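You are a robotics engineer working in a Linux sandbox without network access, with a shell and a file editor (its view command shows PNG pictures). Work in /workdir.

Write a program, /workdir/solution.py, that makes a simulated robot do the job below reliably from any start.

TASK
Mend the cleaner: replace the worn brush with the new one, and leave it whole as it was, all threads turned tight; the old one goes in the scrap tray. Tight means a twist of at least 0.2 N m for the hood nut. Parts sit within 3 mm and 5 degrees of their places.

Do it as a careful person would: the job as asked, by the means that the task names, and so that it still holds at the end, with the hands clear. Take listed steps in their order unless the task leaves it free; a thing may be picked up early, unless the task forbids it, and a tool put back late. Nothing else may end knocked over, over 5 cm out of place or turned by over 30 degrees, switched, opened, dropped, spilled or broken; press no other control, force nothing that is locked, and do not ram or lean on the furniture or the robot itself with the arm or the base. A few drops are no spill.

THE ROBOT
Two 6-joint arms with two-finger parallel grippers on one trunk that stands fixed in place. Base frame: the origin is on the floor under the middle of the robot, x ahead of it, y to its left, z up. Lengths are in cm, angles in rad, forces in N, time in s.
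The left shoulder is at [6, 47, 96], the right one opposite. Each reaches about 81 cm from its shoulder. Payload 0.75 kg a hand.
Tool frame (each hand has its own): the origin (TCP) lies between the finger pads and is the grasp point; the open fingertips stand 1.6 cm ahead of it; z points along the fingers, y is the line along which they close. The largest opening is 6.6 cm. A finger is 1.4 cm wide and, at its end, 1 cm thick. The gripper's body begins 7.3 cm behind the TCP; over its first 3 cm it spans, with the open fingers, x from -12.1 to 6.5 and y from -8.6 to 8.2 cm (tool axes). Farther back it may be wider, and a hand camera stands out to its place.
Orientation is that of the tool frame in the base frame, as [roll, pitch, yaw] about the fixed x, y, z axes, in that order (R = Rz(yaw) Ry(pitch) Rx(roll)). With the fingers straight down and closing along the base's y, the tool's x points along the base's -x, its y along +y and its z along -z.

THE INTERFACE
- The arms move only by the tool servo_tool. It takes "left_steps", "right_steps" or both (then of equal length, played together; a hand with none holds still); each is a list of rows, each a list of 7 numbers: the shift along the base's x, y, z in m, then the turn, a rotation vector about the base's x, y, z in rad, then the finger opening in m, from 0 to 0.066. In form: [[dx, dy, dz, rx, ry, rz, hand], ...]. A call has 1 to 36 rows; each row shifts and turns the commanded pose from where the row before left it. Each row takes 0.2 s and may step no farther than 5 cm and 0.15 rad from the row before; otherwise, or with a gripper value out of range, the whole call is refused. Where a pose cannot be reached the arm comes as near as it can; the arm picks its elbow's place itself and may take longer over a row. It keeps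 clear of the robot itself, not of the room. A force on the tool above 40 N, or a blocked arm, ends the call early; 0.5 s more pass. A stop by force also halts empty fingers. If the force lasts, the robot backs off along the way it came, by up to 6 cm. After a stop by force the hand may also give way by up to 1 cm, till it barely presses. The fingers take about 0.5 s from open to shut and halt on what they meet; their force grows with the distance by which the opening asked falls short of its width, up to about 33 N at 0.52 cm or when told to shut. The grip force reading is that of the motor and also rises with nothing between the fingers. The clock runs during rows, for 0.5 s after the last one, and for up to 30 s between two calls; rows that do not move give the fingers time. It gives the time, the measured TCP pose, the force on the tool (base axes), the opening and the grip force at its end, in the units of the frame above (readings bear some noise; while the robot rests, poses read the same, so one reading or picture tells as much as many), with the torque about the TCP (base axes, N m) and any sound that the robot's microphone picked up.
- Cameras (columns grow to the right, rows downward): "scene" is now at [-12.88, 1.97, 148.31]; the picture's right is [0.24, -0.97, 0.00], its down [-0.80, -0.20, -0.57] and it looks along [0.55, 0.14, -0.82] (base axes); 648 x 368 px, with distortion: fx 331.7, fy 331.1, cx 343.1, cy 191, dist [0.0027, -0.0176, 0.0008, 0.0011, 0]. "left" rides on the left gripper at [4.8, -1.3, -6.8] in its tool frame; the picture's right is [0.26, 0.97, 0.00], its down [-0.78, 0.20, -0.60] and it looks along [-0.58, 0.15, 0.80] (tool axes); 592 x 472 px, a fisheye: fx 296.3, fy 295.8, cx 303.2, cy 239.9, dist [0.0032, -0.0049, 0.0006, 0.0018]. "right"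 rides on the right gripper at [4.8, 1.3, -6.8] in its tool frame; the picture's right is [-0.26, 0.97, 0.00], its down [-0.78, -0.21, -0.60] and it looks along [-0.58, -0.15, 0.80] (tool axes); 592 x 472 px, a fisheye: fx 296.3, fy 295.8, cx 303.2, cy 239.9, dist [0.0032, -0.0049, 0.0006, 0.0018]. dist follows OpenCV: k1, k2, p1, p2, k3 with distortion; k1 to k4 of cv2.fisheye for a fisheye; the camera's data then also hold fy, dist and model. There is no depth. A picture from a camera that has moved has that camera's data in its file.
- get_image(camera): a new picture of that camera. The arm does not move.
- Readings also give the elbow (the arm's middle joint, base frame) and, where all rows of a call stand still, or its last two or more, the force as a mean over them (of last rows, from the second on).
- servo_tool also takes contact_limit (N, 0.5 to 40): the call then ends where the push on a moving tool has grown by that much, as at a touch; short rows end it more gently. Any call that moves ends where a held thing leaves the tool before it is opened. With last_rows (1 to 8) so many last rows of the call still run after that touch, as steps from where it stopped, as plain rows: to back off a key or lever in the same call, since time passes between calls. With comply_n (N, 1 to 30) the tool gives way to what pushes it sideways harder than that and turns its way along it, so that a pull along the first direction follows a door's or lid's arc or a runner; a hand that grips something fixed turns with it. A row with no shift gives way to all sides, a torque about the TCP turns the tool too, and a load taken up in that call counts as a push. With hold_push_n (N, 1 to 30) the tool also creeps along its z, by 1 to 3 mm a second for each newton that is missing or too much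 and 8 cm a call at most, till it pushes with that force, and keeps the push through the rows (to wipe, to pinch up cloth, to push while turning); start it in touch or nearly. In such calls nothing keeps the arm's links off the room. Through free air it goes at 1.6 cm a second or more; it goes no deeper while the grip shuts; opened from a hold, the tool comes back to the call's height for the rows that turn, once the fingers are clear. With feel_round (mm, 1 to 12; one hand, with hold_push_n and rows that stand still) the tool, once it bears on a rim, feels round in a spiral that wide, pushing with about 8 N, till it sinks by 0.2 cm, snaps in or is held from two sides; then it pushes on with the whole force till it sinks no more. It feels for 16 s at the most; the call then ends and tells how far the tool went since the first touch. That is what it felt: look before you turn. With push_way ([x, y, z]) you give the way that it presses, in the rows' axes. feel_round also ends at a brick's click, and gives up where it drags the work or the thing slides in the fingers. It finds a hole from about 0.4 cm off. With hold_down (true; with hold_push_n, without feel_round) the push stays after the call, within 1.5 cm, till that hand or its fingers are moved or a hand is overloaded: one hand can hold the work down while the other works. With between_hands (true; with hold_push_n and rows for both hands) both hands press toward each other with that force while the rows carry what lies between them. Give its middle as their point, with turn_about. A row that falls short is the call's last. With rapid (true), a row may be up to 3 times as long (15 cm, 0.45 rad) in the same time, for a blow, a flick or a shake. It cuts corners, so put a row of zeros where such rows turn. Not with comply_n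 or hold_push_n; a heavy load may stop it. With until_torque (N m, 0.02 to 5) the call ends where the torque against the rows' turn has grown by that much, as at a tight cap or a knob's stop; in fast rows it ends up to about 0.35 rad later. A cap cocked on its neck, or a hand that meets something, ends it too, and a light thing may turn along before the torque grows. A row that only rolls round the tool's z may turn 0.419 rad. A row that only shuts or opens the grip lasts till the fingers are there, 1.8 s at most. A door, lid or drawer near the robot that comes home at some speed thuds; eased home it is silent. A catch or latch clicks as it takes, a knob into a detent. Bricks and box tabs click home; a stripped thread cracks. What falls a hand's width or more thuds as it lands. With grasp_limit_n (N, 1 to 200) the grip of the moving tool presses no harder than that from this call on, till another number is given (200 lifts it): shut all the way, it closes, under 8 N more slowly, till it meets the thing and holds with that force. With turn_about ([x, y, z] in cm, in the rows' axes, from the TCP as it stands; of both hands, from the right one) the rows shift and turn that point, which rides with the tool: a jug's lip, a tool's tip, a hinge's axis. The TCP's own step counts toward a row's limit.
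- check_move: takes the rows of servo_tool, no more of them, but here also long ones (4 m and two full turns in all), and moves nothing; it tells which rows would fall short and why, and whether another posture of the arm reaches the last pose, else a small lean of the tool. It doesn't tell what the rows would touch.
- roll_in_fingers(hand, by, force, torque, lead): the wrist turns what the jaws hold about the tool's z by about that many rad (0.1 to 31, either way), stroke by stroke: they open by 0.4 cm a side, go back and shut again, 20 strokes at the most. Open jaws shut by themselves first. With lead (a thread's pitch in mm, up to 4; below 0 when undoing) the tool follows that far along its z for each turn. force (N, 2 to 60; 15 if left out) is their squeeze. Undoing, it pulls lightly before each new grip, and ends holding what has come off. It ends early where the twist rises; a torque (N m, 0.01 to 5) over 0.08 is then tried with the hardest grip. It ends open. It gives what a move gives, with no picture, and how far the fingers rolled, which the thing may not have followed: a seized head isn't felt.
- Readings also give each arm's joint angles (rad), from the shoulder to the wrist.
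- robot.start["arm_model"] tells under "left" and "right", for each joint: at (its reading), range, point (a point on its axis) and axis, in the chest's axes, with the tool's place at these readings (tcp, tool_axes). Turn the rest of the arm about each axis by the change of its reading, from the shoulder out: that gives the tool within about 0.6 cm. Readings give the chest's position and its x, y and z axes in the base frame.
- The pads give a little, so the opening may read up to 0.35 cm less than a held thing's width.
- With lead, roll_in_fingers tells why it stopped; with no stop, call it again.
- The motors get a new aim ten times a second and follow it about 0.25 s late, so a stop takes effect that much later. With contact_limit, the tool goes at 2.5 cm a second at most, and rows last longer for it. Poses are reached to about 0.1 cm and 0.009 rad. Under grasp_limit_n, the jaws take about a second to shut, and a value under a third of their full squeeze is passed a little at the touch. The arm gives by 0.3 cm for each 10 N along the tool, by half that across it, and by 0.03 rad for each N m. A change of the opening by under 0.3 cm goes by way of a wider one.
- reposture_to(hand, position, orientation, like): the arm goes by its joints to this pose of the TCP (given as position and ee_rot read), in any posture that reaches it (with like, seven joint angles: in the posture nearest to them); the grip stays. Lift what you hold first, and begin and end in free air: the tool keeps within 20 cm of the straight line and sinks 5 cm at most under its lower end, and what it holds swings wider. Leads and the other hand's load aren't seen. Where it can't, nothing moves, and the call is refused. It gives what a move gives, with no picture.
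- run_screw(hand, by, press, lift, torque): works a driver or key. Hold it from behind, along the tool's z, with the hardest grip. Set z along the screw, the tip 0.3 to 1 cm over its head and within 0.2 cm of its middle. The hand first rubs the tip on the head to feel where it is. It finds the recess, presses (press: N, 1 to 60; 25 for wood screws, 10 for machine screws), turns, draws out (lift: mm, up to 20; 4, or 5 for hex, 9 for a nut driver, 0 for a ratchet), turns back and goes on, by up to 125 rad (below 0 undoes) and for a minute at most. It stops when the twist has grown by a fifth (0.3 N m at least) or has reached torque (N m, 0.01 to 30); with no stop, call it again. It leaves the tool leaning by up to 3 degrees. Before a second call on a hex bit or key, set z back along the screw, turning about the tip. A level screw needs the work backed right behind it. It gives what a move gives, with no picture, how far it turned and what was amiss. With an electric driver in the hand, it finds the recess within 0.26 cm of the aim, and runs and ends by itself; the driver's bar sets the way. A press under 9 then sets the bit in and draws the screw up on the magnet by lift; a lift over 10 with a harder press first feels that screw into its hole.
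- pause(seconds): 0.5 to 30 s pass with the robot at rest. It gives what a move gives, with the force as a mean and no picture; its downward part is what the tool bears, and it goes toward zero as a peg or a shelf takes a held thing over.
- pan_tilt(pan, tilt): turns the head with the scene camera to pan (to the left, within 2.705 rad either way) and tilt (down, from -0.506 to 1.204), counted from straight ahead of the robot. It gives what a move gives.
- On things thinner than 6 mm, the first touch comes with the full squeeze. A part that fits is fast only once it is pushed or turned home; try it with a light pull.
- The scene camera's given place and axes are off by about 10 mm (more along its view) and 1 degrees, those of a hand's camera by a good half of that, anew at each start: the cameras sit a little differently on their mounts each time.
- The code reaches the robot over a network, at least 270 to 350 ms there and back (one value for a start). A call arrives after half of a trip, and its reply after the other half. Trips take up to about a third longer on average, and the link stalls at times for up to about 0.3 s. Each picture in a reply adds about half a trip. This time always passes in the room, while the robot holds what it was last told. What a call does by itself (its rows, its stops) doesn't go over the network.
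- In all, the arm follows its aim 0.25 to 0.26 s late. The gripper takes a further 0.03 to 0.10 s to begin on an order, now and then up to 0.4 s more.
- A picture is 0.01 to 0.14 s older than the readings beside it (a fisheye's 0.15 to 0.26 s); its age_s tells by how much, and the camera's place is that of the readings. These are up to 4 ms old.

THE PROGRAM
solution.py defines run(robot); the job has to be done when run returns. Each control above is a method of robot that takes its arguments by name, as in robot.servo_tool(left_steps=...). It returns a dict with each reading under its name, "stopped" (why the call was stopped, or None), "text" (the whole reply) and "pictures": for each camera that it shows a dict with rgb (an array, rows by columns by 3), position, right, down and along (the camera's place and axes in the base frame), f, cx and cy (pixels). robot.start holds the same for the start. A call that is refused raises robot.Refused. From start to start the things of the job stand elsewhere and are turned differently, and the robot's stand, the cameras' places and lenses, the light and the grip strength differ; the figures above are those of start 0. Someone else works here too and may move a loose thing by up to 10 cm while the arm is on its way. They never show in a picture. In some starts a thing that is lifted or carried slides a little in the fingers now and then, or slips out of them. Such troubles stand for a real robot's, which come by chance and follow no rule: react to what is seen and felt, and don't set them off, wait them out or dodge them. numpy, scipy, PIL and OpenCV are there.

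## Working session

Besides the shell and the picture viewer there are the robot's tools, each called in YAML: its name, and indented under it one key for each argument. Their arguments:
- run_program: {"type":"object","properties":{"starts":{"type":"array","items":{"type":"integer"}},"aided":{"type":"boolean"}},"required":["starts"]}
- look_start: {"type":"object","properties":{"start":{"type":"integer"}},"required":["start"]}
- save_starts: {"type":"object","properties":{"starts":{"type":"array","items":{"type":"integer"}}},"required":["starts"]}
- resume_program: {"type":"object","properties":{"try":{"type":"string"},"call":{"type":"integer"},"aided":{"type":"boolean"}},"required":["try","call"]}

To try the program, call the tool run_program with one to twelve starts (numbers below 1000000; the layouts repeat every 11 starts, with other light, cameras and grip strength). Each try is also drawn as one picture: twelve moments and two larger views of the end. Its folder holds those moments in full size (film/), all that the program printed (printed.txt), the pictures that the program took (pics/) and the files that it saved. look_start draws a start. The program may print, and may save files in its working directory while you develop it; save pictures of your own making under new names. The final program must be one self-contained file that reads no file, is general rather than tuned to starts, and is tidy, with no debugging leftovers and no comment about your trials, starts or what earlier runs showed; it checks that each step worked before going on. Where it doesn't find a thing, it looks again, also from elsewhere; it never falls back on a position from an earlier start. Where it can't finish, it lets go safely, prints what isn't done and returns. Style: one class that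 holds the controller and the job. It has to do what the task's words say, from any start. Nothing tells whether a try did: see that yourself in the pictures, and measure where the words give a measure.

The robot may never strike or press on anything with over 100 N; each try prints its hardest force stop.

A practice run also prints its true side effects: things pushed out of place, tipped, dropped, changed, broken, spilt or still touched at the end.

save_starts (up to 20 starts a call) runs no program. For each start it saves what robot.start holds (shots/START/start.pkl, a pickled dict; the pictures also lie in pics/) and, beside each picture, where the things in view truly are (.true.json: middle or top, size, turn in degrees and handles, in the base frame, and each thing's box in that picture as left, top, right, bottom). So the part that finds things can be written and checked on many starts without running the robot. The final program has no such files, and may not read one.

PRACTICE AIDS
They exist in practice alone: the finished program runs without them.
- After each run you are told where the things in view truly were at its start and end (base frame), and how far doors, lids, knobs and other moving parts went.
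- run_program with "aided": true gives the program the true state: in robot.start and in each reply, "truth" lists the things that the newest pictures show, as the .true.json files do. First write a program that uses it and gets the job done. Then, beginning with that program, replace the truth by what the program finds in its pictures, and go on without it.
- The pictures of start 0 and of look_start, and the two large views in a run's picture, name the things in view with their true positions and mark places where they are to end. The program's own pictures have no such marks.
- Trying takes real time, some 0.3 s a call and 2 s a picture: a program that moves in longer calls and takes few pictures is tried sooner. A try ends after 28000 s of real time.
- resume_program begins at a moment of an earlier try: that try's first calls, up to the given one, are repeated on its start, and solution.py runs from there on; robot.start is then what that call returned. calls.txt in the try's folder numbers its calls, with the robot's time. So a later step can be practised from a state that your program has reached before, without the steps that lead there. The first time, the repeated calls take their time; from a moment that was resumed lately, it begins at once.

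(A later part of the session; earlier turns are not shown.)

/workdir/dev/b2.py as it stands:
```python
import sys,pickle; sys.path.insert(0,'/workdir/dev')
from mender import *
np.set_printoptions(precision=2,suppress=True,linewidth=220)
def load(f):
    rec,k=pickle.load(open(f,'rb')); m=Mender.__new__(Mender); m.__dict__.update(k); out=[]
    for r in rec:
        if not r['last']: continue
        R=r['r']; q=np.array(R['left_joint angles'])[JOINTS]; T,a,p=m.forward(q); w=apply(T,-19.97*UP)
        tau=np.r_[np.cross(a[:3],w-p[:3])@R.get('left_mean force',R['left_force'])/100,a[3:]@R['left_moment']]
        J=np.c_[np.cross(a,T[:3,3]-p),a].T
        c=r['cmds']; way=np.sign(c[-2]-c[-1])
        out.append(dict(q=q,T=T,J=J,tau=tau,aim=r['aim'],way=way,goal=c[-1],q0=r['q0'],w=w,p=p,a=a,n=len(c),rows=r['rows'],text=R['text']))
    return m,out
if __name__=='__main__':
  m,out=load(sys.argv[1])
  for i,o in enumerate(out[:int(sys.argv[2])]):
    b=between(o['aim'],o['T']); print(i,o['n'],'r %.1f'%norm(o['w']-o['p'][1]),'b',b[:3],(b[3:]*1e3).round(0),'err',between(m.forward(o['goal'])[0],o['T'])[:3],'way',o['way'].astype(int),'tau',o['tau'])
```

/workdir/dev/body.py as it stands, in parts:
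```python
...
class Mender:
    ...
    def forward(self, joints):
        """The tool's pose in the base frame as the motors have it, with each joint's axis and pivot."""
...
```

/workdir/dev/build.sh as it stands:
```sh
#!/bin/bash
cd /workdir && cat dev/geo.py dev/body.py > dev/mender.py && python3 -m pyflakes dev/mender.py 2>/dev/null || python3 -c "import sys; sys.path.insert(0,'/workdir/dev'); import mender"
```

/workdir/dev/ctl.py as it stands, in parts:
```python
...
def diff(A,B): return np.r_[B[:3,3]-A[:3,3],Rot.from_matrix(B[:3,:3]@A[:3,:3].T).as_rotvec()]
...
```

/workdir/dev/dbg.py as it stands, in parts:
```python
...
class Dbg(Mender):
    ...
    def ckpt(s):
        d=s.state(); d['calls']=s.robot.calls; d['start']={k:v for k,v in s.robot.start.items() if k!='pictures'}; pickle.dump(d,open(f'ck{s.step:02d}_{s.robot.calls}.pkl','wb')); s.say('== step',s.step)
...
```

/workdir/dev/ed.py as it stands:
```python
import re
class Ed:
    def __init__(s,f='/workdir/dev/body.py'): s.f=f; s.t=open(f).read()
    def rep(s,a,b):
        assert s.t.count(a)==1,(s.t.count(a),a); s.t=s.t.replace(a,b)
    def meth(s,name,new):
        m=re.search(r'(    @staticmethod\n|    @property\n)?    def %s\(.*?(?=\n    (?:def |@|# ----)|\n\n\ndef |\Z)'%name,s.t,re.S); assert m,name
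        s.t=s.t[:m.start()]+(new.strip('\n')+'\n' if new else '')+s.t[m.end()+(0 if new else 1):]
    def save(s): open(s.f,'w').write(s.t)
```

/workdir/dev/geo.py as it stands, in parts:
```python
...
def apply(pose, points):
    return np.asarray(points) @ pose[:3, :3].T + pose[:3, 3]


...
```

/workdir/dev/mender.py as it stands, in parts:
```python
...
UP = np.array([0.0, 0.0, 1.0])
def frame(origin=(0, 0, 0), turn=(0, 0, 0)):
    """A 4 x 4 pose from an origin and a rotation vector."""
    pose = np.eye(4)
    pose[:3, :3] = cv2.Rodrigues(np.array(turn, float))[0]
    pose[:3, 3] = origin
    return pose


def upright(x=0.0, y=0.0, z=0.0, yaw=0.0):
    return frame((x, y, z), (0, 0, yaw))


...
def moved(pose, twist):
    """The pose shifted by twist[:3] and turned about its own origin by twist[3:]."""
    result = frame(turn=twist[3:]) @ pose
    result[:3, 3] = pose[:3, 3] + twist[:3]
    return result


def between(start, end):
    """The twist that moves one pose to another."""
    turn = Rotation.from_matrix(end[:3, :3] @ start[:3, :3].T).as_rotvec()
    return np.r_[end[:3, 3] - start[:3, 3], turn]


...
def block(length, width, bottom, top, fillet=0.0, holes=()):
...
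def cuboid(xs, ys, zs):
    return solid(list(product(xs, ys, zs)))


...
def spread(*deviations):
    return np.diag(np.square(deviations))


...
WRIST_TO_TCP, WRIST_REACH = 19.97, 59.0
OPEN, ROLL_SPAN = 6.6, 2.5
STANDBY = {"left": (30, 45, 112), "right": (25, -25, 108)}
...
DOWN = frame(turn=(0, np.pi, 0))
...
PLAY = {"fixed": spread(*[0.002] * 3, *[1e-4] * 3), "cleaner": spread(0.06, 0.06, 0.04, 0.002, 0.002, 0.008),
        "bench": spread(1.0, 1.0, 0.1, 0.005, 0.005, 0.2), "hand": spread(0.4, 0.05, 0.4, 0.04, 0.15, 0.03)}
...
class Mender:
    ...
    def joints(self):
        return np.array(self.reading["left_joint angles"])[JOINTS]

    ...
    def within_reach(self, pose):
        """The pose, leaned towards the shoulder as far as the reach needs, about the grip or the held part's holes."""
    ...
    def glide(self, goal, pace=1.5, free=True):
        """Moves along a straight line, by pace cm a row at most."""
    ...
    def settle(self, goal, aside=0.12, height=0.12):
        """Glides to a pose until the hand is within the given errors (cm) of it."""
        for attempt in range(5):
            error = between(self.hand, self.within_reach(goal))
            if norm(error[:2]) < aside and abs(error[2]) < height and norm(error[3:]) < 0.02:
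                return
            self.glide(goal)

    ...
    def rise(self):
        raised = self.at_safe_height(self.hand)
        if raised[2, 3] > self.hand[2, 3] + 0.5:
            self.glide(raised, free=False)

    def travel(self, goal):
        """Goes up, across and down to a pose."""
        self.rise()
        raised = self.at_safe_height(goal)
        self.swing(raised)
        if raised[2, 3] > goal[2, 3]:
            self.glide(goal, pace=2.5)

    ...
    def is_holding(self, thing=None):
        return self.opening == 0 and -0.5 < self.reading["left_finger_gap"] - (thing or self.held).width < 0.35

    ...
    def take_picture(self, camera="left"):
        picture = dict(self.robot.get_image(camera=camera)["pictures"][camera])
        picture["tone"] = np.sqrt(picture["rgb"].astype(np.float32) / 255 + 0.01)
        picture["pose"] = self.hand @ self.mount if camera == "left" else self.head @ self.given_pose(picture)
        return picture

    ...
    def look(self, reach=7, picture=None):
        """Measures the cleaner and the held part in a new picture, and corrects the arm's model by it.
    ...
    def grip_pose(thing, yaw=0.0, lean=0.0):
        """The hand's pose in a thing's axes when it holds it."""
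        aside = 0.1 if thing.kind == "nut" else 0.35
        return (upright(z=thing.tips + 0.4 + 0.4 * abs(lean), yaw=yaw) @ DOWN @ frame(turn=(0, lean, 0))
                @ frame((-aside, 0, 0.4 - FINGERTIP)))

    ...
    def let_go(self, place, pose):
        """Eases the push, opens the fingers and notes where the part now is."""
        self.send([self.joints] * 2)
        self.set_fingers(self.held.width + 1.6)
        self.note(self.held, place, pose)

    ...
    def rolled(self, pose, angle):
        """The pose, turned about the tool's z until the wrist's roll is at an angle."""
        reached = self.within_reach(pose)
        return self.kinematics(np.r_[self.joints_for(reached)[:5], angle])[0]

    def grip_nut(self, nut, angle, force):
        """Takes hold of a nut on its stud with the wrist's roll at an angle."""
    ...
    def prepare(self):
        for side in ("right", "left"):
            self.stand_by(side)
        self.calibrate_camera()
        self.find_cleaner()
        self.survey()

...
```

```bash
cd /workdir/dev && cat > b5.py <<'E'
from b2 import *
for k,f in enumerate(('../runs/019_start7/rec.pkl','../runs/019_start10/rec.pkl')):
    m,out=load(f); X=[]
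    for o in out:
        ext=np.hypot(*(o['w']-o['p'][1])[:2])/59
        wa=apply(o['aim'],-19.97*UP); wg=apply(m.forward(o['goal'])[0],-19.97*UP); w0=apply(m.forward(o['q0'])[0],-19.97*UP)
        X.append([(wg-w0)[2],(o['w']-wa)[2]/ext/.059+25*ext,o['way'][1],o['way'][2],ext,o['tau'][1],(o['w']-w0)[2],(o['w']-wg)[2]])
    X=np.array(X); far=X[:,4]>.85
    for lo,hi in((-20,-2.5),(-2.5,-.7),(-.7,-.25),(-.25,.25),(.25,.7),(.7,2.5),(2.5,20)):
        for nm,sel in(('far',far),('near',~far)):
            s=(X[:,0]>lo)&(X[:,0]<=hi)&sel
            if s.any(): print(lo,hi,nm,s.sum(),'resid %.1f+-%.1f'%(X[s,1].mean(),X[s,1].std()),'wanted %.2f got %.2f+-%.2f'%(X[s,0].mean(),X[s,6].mean(),X[s,7].std()),end=' | ')
        print()
    print()
E
python3 b5.py
```

```text
-20 -2.5 far 8 resid 5.0+-2.4 wanted -6.68 got -6.44+-0.49 | -20 -2.5 near 3 resid 2.8+-1.3 wanted -8.22 got -7.57+-0.14 | 
-2.5 -0.7 far 19 resid 2.9+-3.8 wanted -1.61 got -1.52+-0.29 | -2.5 -0.7 near 3 resid -0.1+-0.6 wanted -1.65 got -1.33+-0.13 | 
-0.7 -0.25 far 3 resid -0.8+-2.2 wanted -0.35 got -0.34+-0.13 | -0.7 -0.25 near 3 resid -2.5+-0.7 wanted -0.37 got -0.19+-0.09 | 
-0.25 0.25 far 38 resid -0.5+-4.4 wanted 0.02 got -0.10+-0.28 | -0.25 0.25 near 7 resid -2.3+-1.4 wanted -0.11 got -0.04+-0.06 | 
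0.25 0.7 far 7 resid -1.9+-1.9 wanted 0.42 got 0.34+-0.16 | 
0.7 2.5 far 3 resid -7.1+-5.9 wanted 0.96 got 0.88+-0.61 | 0.7 2.5 near 2 resid 1.4+-1.6 wanted 0.90 got 1.88+-0.06 | 
2.5 20 far 13 resid -8.0+-4.4 wanted 5.06 got 4.60+-0.29 | 2.5 20 near 3 resid -6.3+-0.6 wanted 8.45 got 8.31+-0.06 | 

-20 -2.5 far 12 resid 2.4+-3.4 wanted -5.32 got -5.18+-0.54 | -20 -2.5 near 3 resid -0.9+-0.7 wanted -8.11 got -7.56+-0.13 | 
-2.5 -0.7 far 15 resid 0.9+-4.5 wanted -1.30 got -1.25+-0.28 | -2.5 -0.7 near 3 resid -1.9+-2.0 wanted -1.54 got -1.20+-0.04 | 
-0.7 -0.25 far 8 resid -1.1+-3.7 wanted -0.40 got -0.53+-0.36 | -0.7 -0.25 near 3 resid -3.9+-1.6 wanted -0.34 got -0.19+-0.07 | 
-0.25 0.25 far 28 resid -0.6+-3.7 wanted -0.02 got -0.06+-0.29 | -0.25 0.25 near 6 resid -2.4+-1.7 wanted -0.15 got -0.01+-0.05 | 
0.25 0.7 far 11 resid -3.5+-4.9 wanted 0.35 got 0.21+-0.23 | 0.25 0.7 near 2 resid -5.0+-5.2 wanted 0.54 got 1.03+-0.55 | 
0.7 2.5 far 4 resid -4.0+-1.8 wanted 0.93 got 1.04+-0.28 | 0.7 2.5 near 1 resid 0.4+-0.0 wanted 0.76 got 1.60+-0.00 | 
2.5 20 far 13 resid -9.6+-2.8 wanted 5.05 got 4.55+-0.19 | 2.5 20 near 3 resid -4.5+-1.8 wanted 8.37 got 8.34+-0.15 | 
```

```bash
cd /workdir && python3 - <<'E'
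import sys; sys.path.insert(0,'/workdir/dev')
from ed import Ed
e=Ed()
e.rep('''                [(x, y, z) for y in (0.35, 3.2) for x, z in (
                    (0.43, -1.6), (2.23, -1.6), (3.44, -2.4), (4.05, -3.6), (4.07, -7.5), (-2.3, -7.5), (-2.3, -4.6))]]''','''                [(x, y, z) for y in (0.6, 2.8) for x, z in (
                    (1.5, -2.6), (2.2, -3.0), (2.65, -3.8), (2.75, -7.5), (-2.3, -7.5), (-2.3, -4.6))]]''')
e.rep('''pieces=[block(16.0, 8.4, -0.5, 4.3, fillet=0.55)] + [
''','''pieces=[
        block(16.0, 8.4, -0.5, 4.3, fillet=0.55), cuboid((-10.3, 10.3), (-1.4, 1.4), (0, 0.4))] + [
''')
e.rep('''# The arm: its six joints among the seven readings, and how far each trails its command (rad).
JOINTS = [0, 1, 3, 4, 5, 6]
FRICTION = np.array([3.0, 11.5, 4.5, 5.0, 5.0, 3.0]) * 1e-3
''','''# The arm: its six joints among the seven readings, and how far each sags and trails its command (rad).
JOINTS = [0, 1, 3, 4, 5, 6]
SAG = np.array([0.0, 21.0, 6.0, 0.0, 0.0, 0.0]) * 1e-3
FRICTION = np.array([2.7, 13.0, 4.4, 3.8, 4.5, 2.4]) * 1e-3
''')
e.rep('''        self.aim = self.forward(self.joints)[0]
        self.friction, self.sag, self.moves = FRICTION.copy(), np.zeros(6), 0
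''','''        self.command, self.aim = self.joints, self.forward(self.joints)[0]
        self.drive = np.array([np.zeros(6), SAG, FRICTION])
        self.drive_doubt = spread(*[0.1] * 3, *[0.004] * 3, *(0.002 + 0.2 * SAG), *(0.3 * FRICTION))
''')
e.meth('send','''
    def loads(self, joints):
        """The share of its full sag that each joint shows: the shoulder's grows as the arm stretches."""
        return np.array([1, norm((self.forward(joints)[2][4] - self.pivots[1])[:2]) / WRIST_REACH, 1, 1, 1, 1])

    def aim_for(self, joints):
        """The pose to command so that the arm, but for friction, rests at these joint angles."""
        drift, sag, _ = self.drive
        return moved(self.forward(joints - sag * self.loads(joints))[0], -drift)

    def send(self, commands, **options):
        """Plays joint commands, one a row. Tells whether they ran to the end."""
        for first in range(0, len(commands), 36):
            rows = []
            for self.command in commands[first:first + 36]:
                aim = self.aim_for(self.command)
                step, self.aim = between(self.aim, aim), aim
                rows.append([*(step[:3] / 100).tolist(), *step[3:].tolist(), self.opening / 100])
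            self.reading = self.robot.servo_tool(left_steps=rows, **options)
            if self.reading["stopped"]:
                self.command, self.aim = self.joints, self.aim_for(self.joints)
                self.drive_doubt[:6, :6] += spread(0.2, 0.2, 0.6, 0.015, 0.015, 0.01)
                return False
        return True
''')
e.meth('follow','''
    def follow(self, path, free=True):
        """Leads each joint along a path by as much as its friction holds it back, then lets it rest there."""
        path = np.array([self.joints, *path])
        steps = np.diff(path, axis=0)
        ways = np.sign(steps) * (np.abs(steps).sum(0) > 0.25 * FRICTION)
        led = list(path[1:] + ways * self.drive[2])
        finished = self.send([path[0] + ways[0] * self.drive[2], *led, led[-1], led[-1], path[-1]])
        if self.held and not self.is_holding():
            raise RuntimeError(f"the {self.held.kind} left the fingers")
        if not finished:
            raise RuntimeError(self.reading["stopped"])
        if free:
            self.learn_drive(path[-1], ways[-1], np.abs(path[-1] - path[0]))

    def learn_drive(self, goal, ways, travel):
        """Corrects the estimates of drift, sag and friction by where a move in free air ended (a Kalman filter)."""
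        pose, axes, pivots = self.forward(goal)
        jacobian = np.c_[np.cross(axes, pose[:3, 3] - pivots), axes].T
        effects = np.c_[np.eye(6), jacobian * self.loads(goal), -jacobian * ways]
        self.drive_doubt += spread(*[0.015 + 0.1 * travel[:3].max()] * 3, *[0.0004] * 3, *(0.003 * travel[:5]), 0, *(0.01 * FRICTION))
        noise = spread(*[0.045] * 3, *[0.002] * 3) + jacobian @ spread(*(0.4 * FRICTION)) @ jacobian.T
        gain = self.drive_doubt @ effects.T @ inv(effects @ self.drive_doubt @ effects.T + noise)
        self.drive += (gain @ between(pose, self.forward(self.joints)[0])).reshape(3, 6)
        self.drive[2] = np.clip(self.drive[2], 0.5 * FRICTION, 1.6 * FRICTION)
        self.drive_doubt -= gain @ effects @ self.drive_doubt
''')
e.meth('set_fingers','''
    def set_fingers(self, opening, **options):
        self.opening = min(opening, OPEN)
        self.reading = self.robot.servo_tool(left_steps=[[0.0] * 6 + [self.opening / 100]], **options)
''')
e.meth('roll','''
    def roll(self, angle, step=0.4, **options):
        """Rolls the wrist to an angle. Tells whether it got there."""
        start = self.command
        rows = int(np.ceil(abs(angle - start[5]) / step))
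        return self.send([np.r_[start[:5], roll] for roll in np.linspace(start[5], angle, rows + 1)], **options)
''')
e.rep('''            self.aim = frame(STANDBY[side], Rotation.from_euler("xyz", orientation).as_rotvec())
''','''            self.command, self.aim = self.joints, frame(STANDBY[side]) @ DOWN
''')
e.rep('''        orientation = [np.pi, 0.0, np.pi]
        self.reading = self.robot.reposture_to(hand=side, position=list(STANDBY[side]), orientation=orientation,''','''        self.reading = self.robot.reposture_to(hand=side, position=list(STANDBY[side]), orientation=[np.pi, 0.0, np.pi],''')
e.rep('thing.pose = thing.home = upright(x, 0, thing.seat)','thing.pose = thing.prior = thing.home = upright(x, 0, thing.seat)')
e.rep('thing.place, thing.pose, thing.spread = place, pose, PLAY.get(place)','thing.place, thing.pose, thing.prior, thing.spread = place, pose, pose, PLAY.get(place)')
e.rep('else prior] + [thing.pose for thing in things]','else prior] + [thing.prior for thing in things]')
e.rep('''                thing.pose = thing.home
            after, match''','''                thing.pose = thing.prior
            after, match''')
e.rep('spread(0.4, 0.05, 0.4, 0.04, 0.15, 0.03)','spread(0.4, 0.05, 0.4, 0.015, 0.03, 0.02)')
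e.rep('aside = 0.1 if thing.kind == "nut" else 0.35','aside = 0.05 if thing.kind == "nut" else 0.35')
e.rep('grip = nut.home @ self.grip_pose(nut) @ frame((0.1, 0, 0))','grip = nut.home @ self.grip_pose(nut)')
e.rep('self.settle(self.rolled(grip, angle), 0.12, 0.15)','self.settle(self.rolled(grip, angle), 0.14, 0.25)')
e.rep('self.settle(thing.pose @ grip, 0.15, 0.12)','self.settle(thing.pose @ grip, 0.15, 0.2)')
e.rep('''        for attempt in range(5):
            error = between(self.hand, self.within_reach(goal))
            if norm(error[:2]) < aside and abs(error[2]) < height and norm(error[3:]) < 0.02:
                return
            self.glide(goal)
''','''        for attempt in range(9):
            error = between(self.hand, self.within_reach(goal))
            slack = 1 + max(0, attempt - 3) / 5
            if norm(error[:2]) < aside * slack and abs(error[2]) < height * slack and norm(error[3:]) < 0.02 * slack:
                return
            self.glide(goal)
        raise RuntimeError("the hand didn't get to its place")
''')
e.save()
E
dev/build.sh
cat > dev/x_tight.py <<'E'
from mender import *
def go(m):
    m.prepare(); m.step=1; m.ckpt()
    nut=m.nuts[0]
    def mz(): r=m.reading; return np.array(r['left_moment'])@m.forward(m.joints)[0][:3,2]
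    def creep(n,step):
        for i in range(n):
            m.send([m.command+[0,0,0,0,0,step]]*3); m.say('creep cmd %.4f q %.4f Mz %.3f'%(m.command[5],m.joints[5],mz()),m.reading.get('left_mean moment'))
    m.grip_nut(nut,0.0,200); m.ckpt(); m.take_picture()
    creep(14,0.01); m.take_picture(); m.say(m.reading['text'])
    m.roll(2.5); m.take_picture(); m.let_go('cleaner',nut.home)
    m.grip_nut(nut,2.5,10); m.roll(-2.5,until_torque=0.12); m.say('Mz',mz(),m.reading['text']); m.take_picture()
    m.set_fingers(0,grasp_limit_n=200); creep(12,-0.01); m.take_picture()
    m.let_go('cleaner',nut.home); m.rise(); m.look()
E
echo '{"exp":"x_tight","truth":2}' > dev/cfg.json
```

```text
(no output)
```

run_program:
  starts: [0]
  aided: true

```text
start 0: the program ran to its end; ended at 122 s after 72 calls; force stops 0; side effects: none; picture: runs/020_start0/film.png
truly, at the start (base frame, cm): new brush middle [52.4, 38.8, 76.3], turned 24.0 degrees; brush hood middle [52.0, 18.7, 81.3], turned -135.0 degrees; splash guard middle [52.0, 18.7, 84.8], turned -135.0 degrees; hood nut middle [55.9, 22.7, 85.9], turned -135.0 degrees; hood nut middle [48.0, 14.8, 85.9], turned -135.0 degrees; scrap top [34.3, 11.0, 74.4], turned -135.0 degrees; scrap tray middle [34.3, 11.0, 75.2], turned -135.0 degrees; leaflet middle [69.9, 2.6, 87.3], turned -142.0 degrees
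truly, at the end (base frame, cm): fitted brush middle [53.2, 20.0, 80.7], turned -135.0 degrees; new brush middle [52.4, 38.8, 76.3], turned 24.0 degrees; brush hood middle [52.0, 18.7, 81.3], turned -135.0 degrees; splash guard middle [52.0, 18.7, 84.8], turned -135.0 degrees; hood nut middle [55.9, 22.7, 85.9], turned -135.0 degrees; hood nut middle [48.0, 14.8, 85.9], turned -134.0 degrees; scrap top [34.3, 11.0, 74.4], turned -135.0 degrees; scrap tray middle [34.3, 11.0, 75.2], turned -135.0 degrees; leaflet middle [69.9, 2.6, 87.3], turned -142.0 degrees; hold-down bar middle [73.2, 40.0, 74.6], turned -46.0 degrees; hold-down bar middle [76.7, 43.5, 74.6], turned -45.0 degrees
done
calls 72 t 121.1 real 176 cpu 9
```

```bash
cd /workdir && cut -c1-200 runs/020_start0/log.txt | awk '/== step 1/{f=1} f' | grep -v "^right\|^chest\|^head\|^left_\(elb\|joint\|pos\|ee\)\|^left joints"
```

```text
[  21   41.6] == step 1
[  22   45.5] fingers 4.1 {} 4.09 0.1 [  3.18  34.19  38.51 134.65   0.56]
[  23   50.3] move 16 [-5.56  0.   16.2  96.44  0.45] err [ 0.12 -0.02 -0.13] dq [-0.12  1.83  1.1  -5.78 -3.77  2.14] F [ 1.5 -0.8 -0.9] gap 4.09
[  24   52.5] move 3 [-5.56  0.   15.3  96.44  0.45] err [ 0.02 -0.01 -0.02] dq [-0.12  5.05 -8.52 -0.75  8.63 -3.  ] F [ 8.6 -6.3  0.9] gap 4.09
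[  25   52.5] look m=0.83 hand [-5.54 -0.06 15.37 96.11  0.63] corr [-0.01 -0.05  0.09] 0.2deg
[  26   56.1] move 4 [-5.56 -0.   13.3  96.27  0.46] err [ 0.02 -0.09  0.02] dq [-0.08  3.27 -6.63 -0.31  3.27 -3.  ] F [-1.7  0.5 -1.6] gap 4.09
[  27   57.2] fingers 0 {'grasp_limit_n': 200} 2.39 33.0 [-5.58 -0.08 13.26 96.18  0.44]
[  27   57.2] == step 1
[  29   59.1] creep cmd 0.0100 q 0.0000 Mz 0.047 None
[  30   60.5] creep cmd 0.0200 q 0.0070 Mz 0.088 None
[  31   60.5]    TRUE hood nut [(5.59, 0.07, 11.9, 0.0, 0), (-5.59, 0.07, 11.9, 1.0, 0)]
[  31   61.9] creep cmd 0.0300 q 0.0140 Mz 0.089 None
[  32   61.9]    TRUE hood nut [(5.59, 0.07, 11.9, 0.0, 0), (-5.59, 0.07, 11.9, 2.0, 0)]
[  32   63.2] creep cmd 0.0400 q 0.0260 Mz 0.087 None
[  33   64.6] creep cmd 0.0500 q 0.0350 Mz 0.154 None
[  34   64.6]    TRUE hood nut [(5.59, 0.07, 11.9, 0.0, 0), (-5.59, 0.07, 11.9, 3.0, 0)]
[  34   66.0] creep cmd 0.0600 q 0.0450 Mz 0.109 None
[  35   67.4] creep cmd 0.0700 q 0.0560 Mz 0.029 None
[  36   67.4]    TRUE hood nut [(5.59, 0.07, 11.9, 0.0, 0), (-5.59, 0.07, 11.9, 4.0, 0)]
[  36   68.8] creep cmd 0.0800 q 0.0660 Mz 0.119 None
[  37   70.2] creep cmd 0.0900 q 0.0770 Mz 0.144 None
[  38   70.2]    TRUE hood nut [(5.59, 0.07, 11.9, 0.0, 0), (-5.59, 0.07, 11.9, 5.0, 0)]
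[  38   71.5] creep cmd 0.1000 q 0.0870 Mz 0.067 None
[  39   71.5]    TRUE hood nut [(5.59, 0.07, 11.9, 0.0, 0), (-5.59, 0.07, 11.9, 6.0, 0)]
[  39   72.9] creep cmd 0.1100 q 0.0980 Mz 0.098 None
[  40   74.3] creep cmd 0.1200 q 0.1060 Mz 0.068 None
[  41   74.3]    TRUE hood nut [(5.59, 0.07, 11.9, 0.0, 0), (-5.59, 0.07, 11.9, 7.0, 0)]
[  41   75.7] creep cmd 0.1300 q 0.1190 Mz 0.089 None
[  42   77.1] creep cmd 0.1400 q 0.1260 Mz 0.094 None
[  43   77.1] t: 77.1
left_force: [11.9, -8.5, 3.4]
left_mean force: [11.73, -9.18, 3.03]
left_moment: [0.35, 0.21, -0.09]
left_finger_gap: 2.39
left_finger_force: 33.1
[  44   77.1]    TRUE hood nut [(5.59, 0.07, 11.9, 0.0, 0), (-5.59, 0.07, 11.9, 142.0, 0)]
[  44   79.8] roll 2.5 {} ->2.494 [  -5.58    0.08   13.28 -121.02    0.51] M [-0.15 -0.01  0.  ] gap 2.38
[  47   83.4] fingers 4.1 {} 4.1 0.1 [  -5.58    0.12   13.28 -120.9     0.52]
[  48   85.6] move 3 [  -5.58    0.12   13.68 -120.9     0.52] err [-0.04  0.05 -0.17] dq [ 1.    4.31 -2.05 -1.03  3.74  3.11] F [ 9.6 -7.1  0.1] gap 4.1
[  49   86.8] roll 2.5 {} ->2.499 [  -5.64    0.18   13.59 -120.78    0.66] M [0.11 0.04 0.01] gap 4.1
[  50   86.8] look m=0.87 hand [  -5.64    0.13   13.6  -120.81    0.65] corr [ 0.   -0.06  0.01] 0.1deg
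[  51   89.8] move 3 [  -5.54   -0.     13.3  -120.5     0.34] err [-0.08 -0.01  0.15] dq [ 3.31 -0.66 -3.93 -4.68  5.78  3.  ] F [ 0.5 -0.7 -0.1] gap 4.1
[  52   92.0] fingers 0 {'grasp_limit_n': 10} 2.44 9.0 [  -5.61   -0.09   13.45 -120.59    0.65]
[  53   92.0] !! servo_tool stopped in row 14 (left hand): the torque grew by the amount asked; the commanded pose is now the measured one []
[  53   92.0]    TRUE hood nut [(5.59, 0.07, 11.9, 0.0, 0), (-5.59, 0.07, 11.9, 4.0, 0)]
[  53   96.8] roll -2.5 {'until_torque': 0.12} ->-1.803 [-5.7   0.03 13.19 -7.15  0.55] M [ 0.11  0.3  -0.08] gap 2.43
[  53   96.8] Mz 0.08255822962846436 t: 96.8
left_force: [0.9, 0.1, -0.3]
left_moment: [0.11, 0.3, -0.08]
left_finger_gap: 2.43
left_finger_force: 8.4
stopped in row 14 (left hand): the torque grew by the amount asked; the commanded pose is now the measured one
[  54   96.8]    TRUE fitted brush [(1.77, 0.07, 6.7, 0.0, 0)]
[  55   98.2] fingers 0 {'grasp_limit_n': 200} 2.35 32.2 [-5.7   0.03 13.19 -6.92  0.55]
[  56   99.6] creep cmd -1.8130 q -1.7990 Mz -0.005 None
[  57  100.9] creep cmd -1.8230 q -1.8010 Mz -0.059 None
[  58  102.3] creep cmd -1.8330 q -1.8080 Mz -0.084 None
[  59  103.7] creep cmd -1.8430 q -1.8150 Mz -0.130 None
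[  60  105.1] creep cmd -1.8530 q -1.8190 Mz -0.101 None
[  61  105.1]    TRUE hood nut [(5.59, 0.07, 11.9, 0.0, 0), (-5.59, 0.07, 11.9, 3.0, 0)]
[  61  106.5] creep cmd -1.8630 q -1.8360 Mz -0.144 None
[  62  107.9] creep cmd -1.8730 q -1.8410 Mz -0.130 None
[  63  109.3] creep cmd -1.8830 q -1.8470 Mz -0.163 None
[  64  109.3]    TRUE hood nut [(5.59, 0.07, 11.9, 0.0, 0), (-5.59, 0.07, 11.9, 2.0, 0)]
[  64  110.7] creep cmd -1.8930 q -1.8570 Mz -0.131 None
[  65  112.0] creep cmd -1.9030 q -1.8680 Mz -0.101 None
[  66  112.0]    TRUE hood nut [(5.59, 0.07, 11.9, 0.0, 0), (-5.59, 0.07, 11.9, 1.0, 0)]
[  66  113.4] creep cmd -1.9130 q -1.8780 Mz -0.131 None
[  67  114.8] creep cmd -1.9230 q -1.8900 Mz -0.129 None
[  70  118.5] fingers 4.1 {} 4.05 0.1 [ -5.7    0.04  13.17 -12.06   0.77]
[  71  121.1] push 5 [ -5.7    0.04  16.2  -12.06   0.77] err [-0.01  0.12 -0.6 ] dq [ 0.    8.92  4.42 -0.12 -2.33 14.52] F [ 1.4 -1.6 -3.2] gap 4.05
[  72  121.1] look m=0.78 hand [ -5.74   0.16  15.62 -10.96   1.16] corr [-0.03 -0.01  0.02] 0.3deg
```

```bash
cd /workdir; ls dev; wc -l dev/*.py; cat dev/geo.py
```

```text
__pycache__
am.pkl
b2.py
b3.py
b4.py
b5.py
ba.py
ba2.py
base.py
bias.py
body.py
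build.sh
cfg.json
cl.pkl
ctl.py
dbg.py
ed.py
ex.py
fc.txt
finger.pkl
fitcleaner.py
fitfinger.py
geo.py
handv.py
kin.py
mender.py
mont.py
off.py
ortho.py
showlog.py
t1.py
t2.py
t3.py
vis.py
x_moves.py
x_tight.py
    17 dev/b2.py
    20 dev/b3.py
    18 dev/b4.py
    14 dev/b5.py
    42 dev/ba.py
    70 dev/ba2.py
    35 dev/base.py
    11 dev/bias.py
   921 dev/body.py
    58 dev/ctl.py
   111 dev/dbg.py
     9 dev/ed.py
    20 dev/ex.py
    48 dev/fitcleaner.py
    40 dev/fitfinger.py
   178 dev/geo.py
    13 dev/handv.py
    20 dev/kin.py
  1099 dev/mender.py
    18 dev/mont.py
    11 dev/off.py
    16 dev/ortho.py
     7 dev/showlog.py
    13 dev/t1.py
    15 dev/t2.py
    12 dev/t3.py
    96 dev/vis.py
    25 dev/x_moves.py
    14 dev/x_tight.py
  2971 total
"""Mends a tip cleaner: takes it apart, swaps the worn brush for the new one and puts it together again."""
from itertools import product
from types import SimpleNamespace

import cv2
import numpy as np
from numpy.linalg import inv, norm
from scipy.linalg import block_diag, eigh
from scipy.ndimage import gaussian_filter1d
from scipy.spatial import ConvexHull
from scipy.spatial.transform import Rotation

UP = np.array([0.0, 0.0, 1.0])


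def frame(origin=(0, 0, 0), turn=(0, 0, 0)):
    """A 4 x 4 pose from an origin and a rotation vector."""
    pose = np.eye(4)
    pose[:3, :3] = cv2.Rodrigues(np.array(turn, float))[0]
    pose[:3, 3] = origin
    return pose


def upright(x=0.0, y=0.0, z=0.0, yaw=0.0):
    return frame((x, y, z), (0, 0, yaw))


def from_axes(axes, origin):
    return frame(origin, Rotation.from_matrix(np.transpose(axes)).as_rotvec())


def apply(pose, points):
    return np.asarray(points) @ pose[:3, :3].T + pose[:3, 3]


def moved(pose, twist):
    """The pose shifted by twist[:3] and turned about its own origin by twist[3:]."""
    result = frame(turn=twist[3:]) @ pose
    result[:3, 3] = pose[:3, 3] + twist[:3]
    return result


def between(start, end):
    """The twist that moves one pose to another."""
    turn = Rotation.from_matrix(end[:3, :3] @ start[:3, :3].T).as_rotvec()
    return np.r_[end[:3, 3] - start[:3, 3], turn]


def unit(vectors):
    return vectors / (norm(vectors, axis=-1, keepdims=True) + 1e-12)


def project(picture, points):
    """Pixels of points given in the camera's axes."""
    x, y, z = np.moveaxis(points, -1, 0)
    k = picture["dist"]
    radius = np.hypot(x, y) + 1e-9
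    if picture["model"] == "fisheye":
        angle = np.arctan2(radius, z)
        scale = angle * np.polyval([k[3], k[2], k[1], k[0], 1], angle ** 2) / radius
    else:
        z = np.maximum(z, 0.5 * radius)
        scale = np.polyval([k[4], k[1], k[0], 1], (radius / z) ** 2) / z
    return np.stack([x * scale * picture["f"] + picture["cx"], y * scale * picture["fy"] + picture["cy"]], -1)


def sample(image, pixels, outside=0.0):
    pixels = np.asarray(pixels, np.float32)
    return cv2.remap(image, pixels[..., 0], pixels[..., 1], cv2.INTER_LINEAR, borderValue=outside)


def in_picture(picture, pixels, margin=6):
    size = np.array(picture["rgb"].shape[1::-1])
    inside = np.all((pixels > margin) & (pixels < size - margin), -1)
    if picture["model"] == "fisheye":
        inside &= norm(pixels - size / 2, axis=-1) < 0.515 * size[0]
    return inside


def solid(corners, edges=np.zeros((0, 13)), side=None):
    """A convex piece: its corners, faces, edge samples and, if round, its side (radius, bottom, top, x).

    An edge sample is a point, its tangent, the normals of the two faces that meet there and a fillet radius.
    """
    corners = np.array(corners, float)
    faces = np.unique(ConvexHull(corners).equations.round(6), axis=0)
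    return {"corners": corners, "faces": faces, "edges": edges, "side": side}


def rim(radius, z, x, facing, count):
    angles = np.arange(count) * 2 * np.pi / count
    out = np.c_[np.cos(angles), np.sin(angles), np.zeros(count)]
    return np.c_[out * radius + [x, 0, z], np.cross(UP, out), np.tile(facing * UP, (count, 1)), out, np.zeros(count)]


def bores(holes, z):
    rims = [rim(radius, z, x, 1, 12) for x, radius in holes]
    for edges in rims:
        edges[:, 9:12] = UP
    return rims


def drum(radius, bottom, top, x=0.0, bore=None):
    count = 28 if radius > 1 else 12
    rims = [rim(radius, top, x, 1, count), rim(radius, bottom, x, -1, count)]
    edges = np.vstack(rims + bores([(x, bore)] if bore else [], top))
    return solid(np.vstack(rims)[:, :3], edges, (radius, bottom, top, x))


def block(length, width, bottom, top, fillet=0.0, holes=()):
    half = np.array([length, width, top - bottom]) / 2
    middle = UP * (top + bottom) / 2
    edges = bores(holes, top)
    for along, (first, second) in enumerate([(1, 2), (2, 0), (0, 1)]):
        count = max(2, int(round(half[along])) * 4)
        tangent = np.eye(3)[along]
        steps = np.linspace(-1, 1, count)[:, None] * tangent * (half[along] - fillet - 0.25)
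        for a in (-np.eye(3)[first], np.eye(3)[first]):
            for b in (-np.eye(3)[second], np.eye(3)[second]):
                points = middle + (a + b) * (half - fillet) + steps
                edges.append(np.c_[points, np.tile([*tangent, *a, *b, fillet], (count, 1))])
    signs = np.array([[a, b, c] for a in (-1, 1) for b in (-1, 1) for c in (-1, 1)])
    return solid(middle + signs * half, np.vstack(edges))


def outline(piece, eye):
    """A piece's edges as seen from eye: points, tangents, outward directions, and which are seen, which bound it."""
    edges = piece["edges"]
    points, tangents, first, second, fillet = edges[:, :3], edges[:, 3:6], edges[:, 6:9], edges[:, 9:12], edges[:, 12:]
    rays = unit(eye - points)
    facing = np.c_[np.sum(first * rays, 1), np.sum(second * rays, 1)]
    outward = unit(np.cross(tangents, rays))
    outward *= np.where(np.sum(outward * (first + second), 1) < 0, -1, 1)[:, None]
    bounding = (facing.max(1) > 0.03) & (facing.min(1) < 0.03)
    seen = bounding | ((facing.min(1) > 0.03) & (fillet[:, 0] == 0))
    points = points + fillet * outward
    if piece["side"]:
        radius, bottom, top, x = piece["side"]
        distance = np.hypot(eye[0] - x, eye[1])
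        heights = np.linspace(bottom, top, 4 + 2 * int(top - bottom))[1:-1]
        angles = np.arctan2(eye[1], eye[0] - x) + np.repeat([-1, 1], len(heights)) * np.arccos(min(1, radius / distance))
        out = np.c_[np.cos(angles), np.sin(angles), 0 * angles]
        clear = np.full(len(out), distance > 1.5 * radius + 1)
        points = np.vstack([points, out * radius + [x, 0, 0] + np.tile(heights, 2)[:, None] * UP])
        tangents, outward = np.vstack([tangents, 0 * out + UP]), np.vstack([outward, out])
        seen, bounding = np.r_[seen, clear], np.r_[bounding, clear]
    return points, tangents, outward, seen, bounding


def screened(piece, eye, points, margin):
    """Which points the piece, grown by margin, hides from eye."""
    faces = piece["faces"]
    start = faces[:, :3] @ eye + faces[:, 3] - margin
    slope = (points - eye) @ faces[:, :3].T
    crossing = -start / np.where(slope == 0, 1e-12, slope)
    enter = np.where(slope < 0, crossing, -np.inf).max(-1)
    leave = np.where(slope >= 0, crossing, np.inf).min(-1)
    return (enter < leave) & (enter < 1) & (leave > 0)


def match_edges(picture, points, tangents, outward, reach, dark_inside=False):
    """Looks across each edge (camera axes) for a step in colour: its offset in pixels, its weight, pixels per cm."""
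    pixels = project(picture, points)
    along = unit(project(picture, points + 0.01 * tangents) - pixels)
    across = along[:, ::-1] * [-1, 1]
    scale = np.sum((project(picture, points + 0.01 * outward) - pixels) * across, 1) / 0.01
    across *= np.sign(scale)[:, None]
    offsets = np.arange(-reach - 2, reach + 2.1, 0.5)
    line = pixels[:, None] + offsets[:, None] * across[:, None]
    profile = sum(sample(picture["tone"], line + shift * along[:, None]) for shift in (-1, 0, 1)) / 3
    slope = 2 * gaussian_filter1d(profile, 1.2, axis=1, order=1)[:, 3:-3]
    strength = np.maximum(slope.sum(2), 0) / 3 ** 0.5 if dark_inside else norm(slope, axis=2)
    before, here, after, offsets = strength[:, :-2], strength[:, 1:-1], strength[:, 2:], offsets[4:-4]
    peaks = (here > before) & (here >= after) & (here > 0.012)
    best = np.arange(len(points)), np.argmax(peaks * np.sqrt(here) * np.exp(-1.4 * (offsets / reach) ** 2), 1)
    before, here, after = before[best], here[best], after[best]
    offset = offsets[best[1]] + 0.25 * (before - after) / np.minimum(before - 2 * here + after, -1e-9)
    return np.where(peaks[best], offset, 0), peaks[best] * np.minimum(here / 0.06, 1), np.abs(scale)
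```

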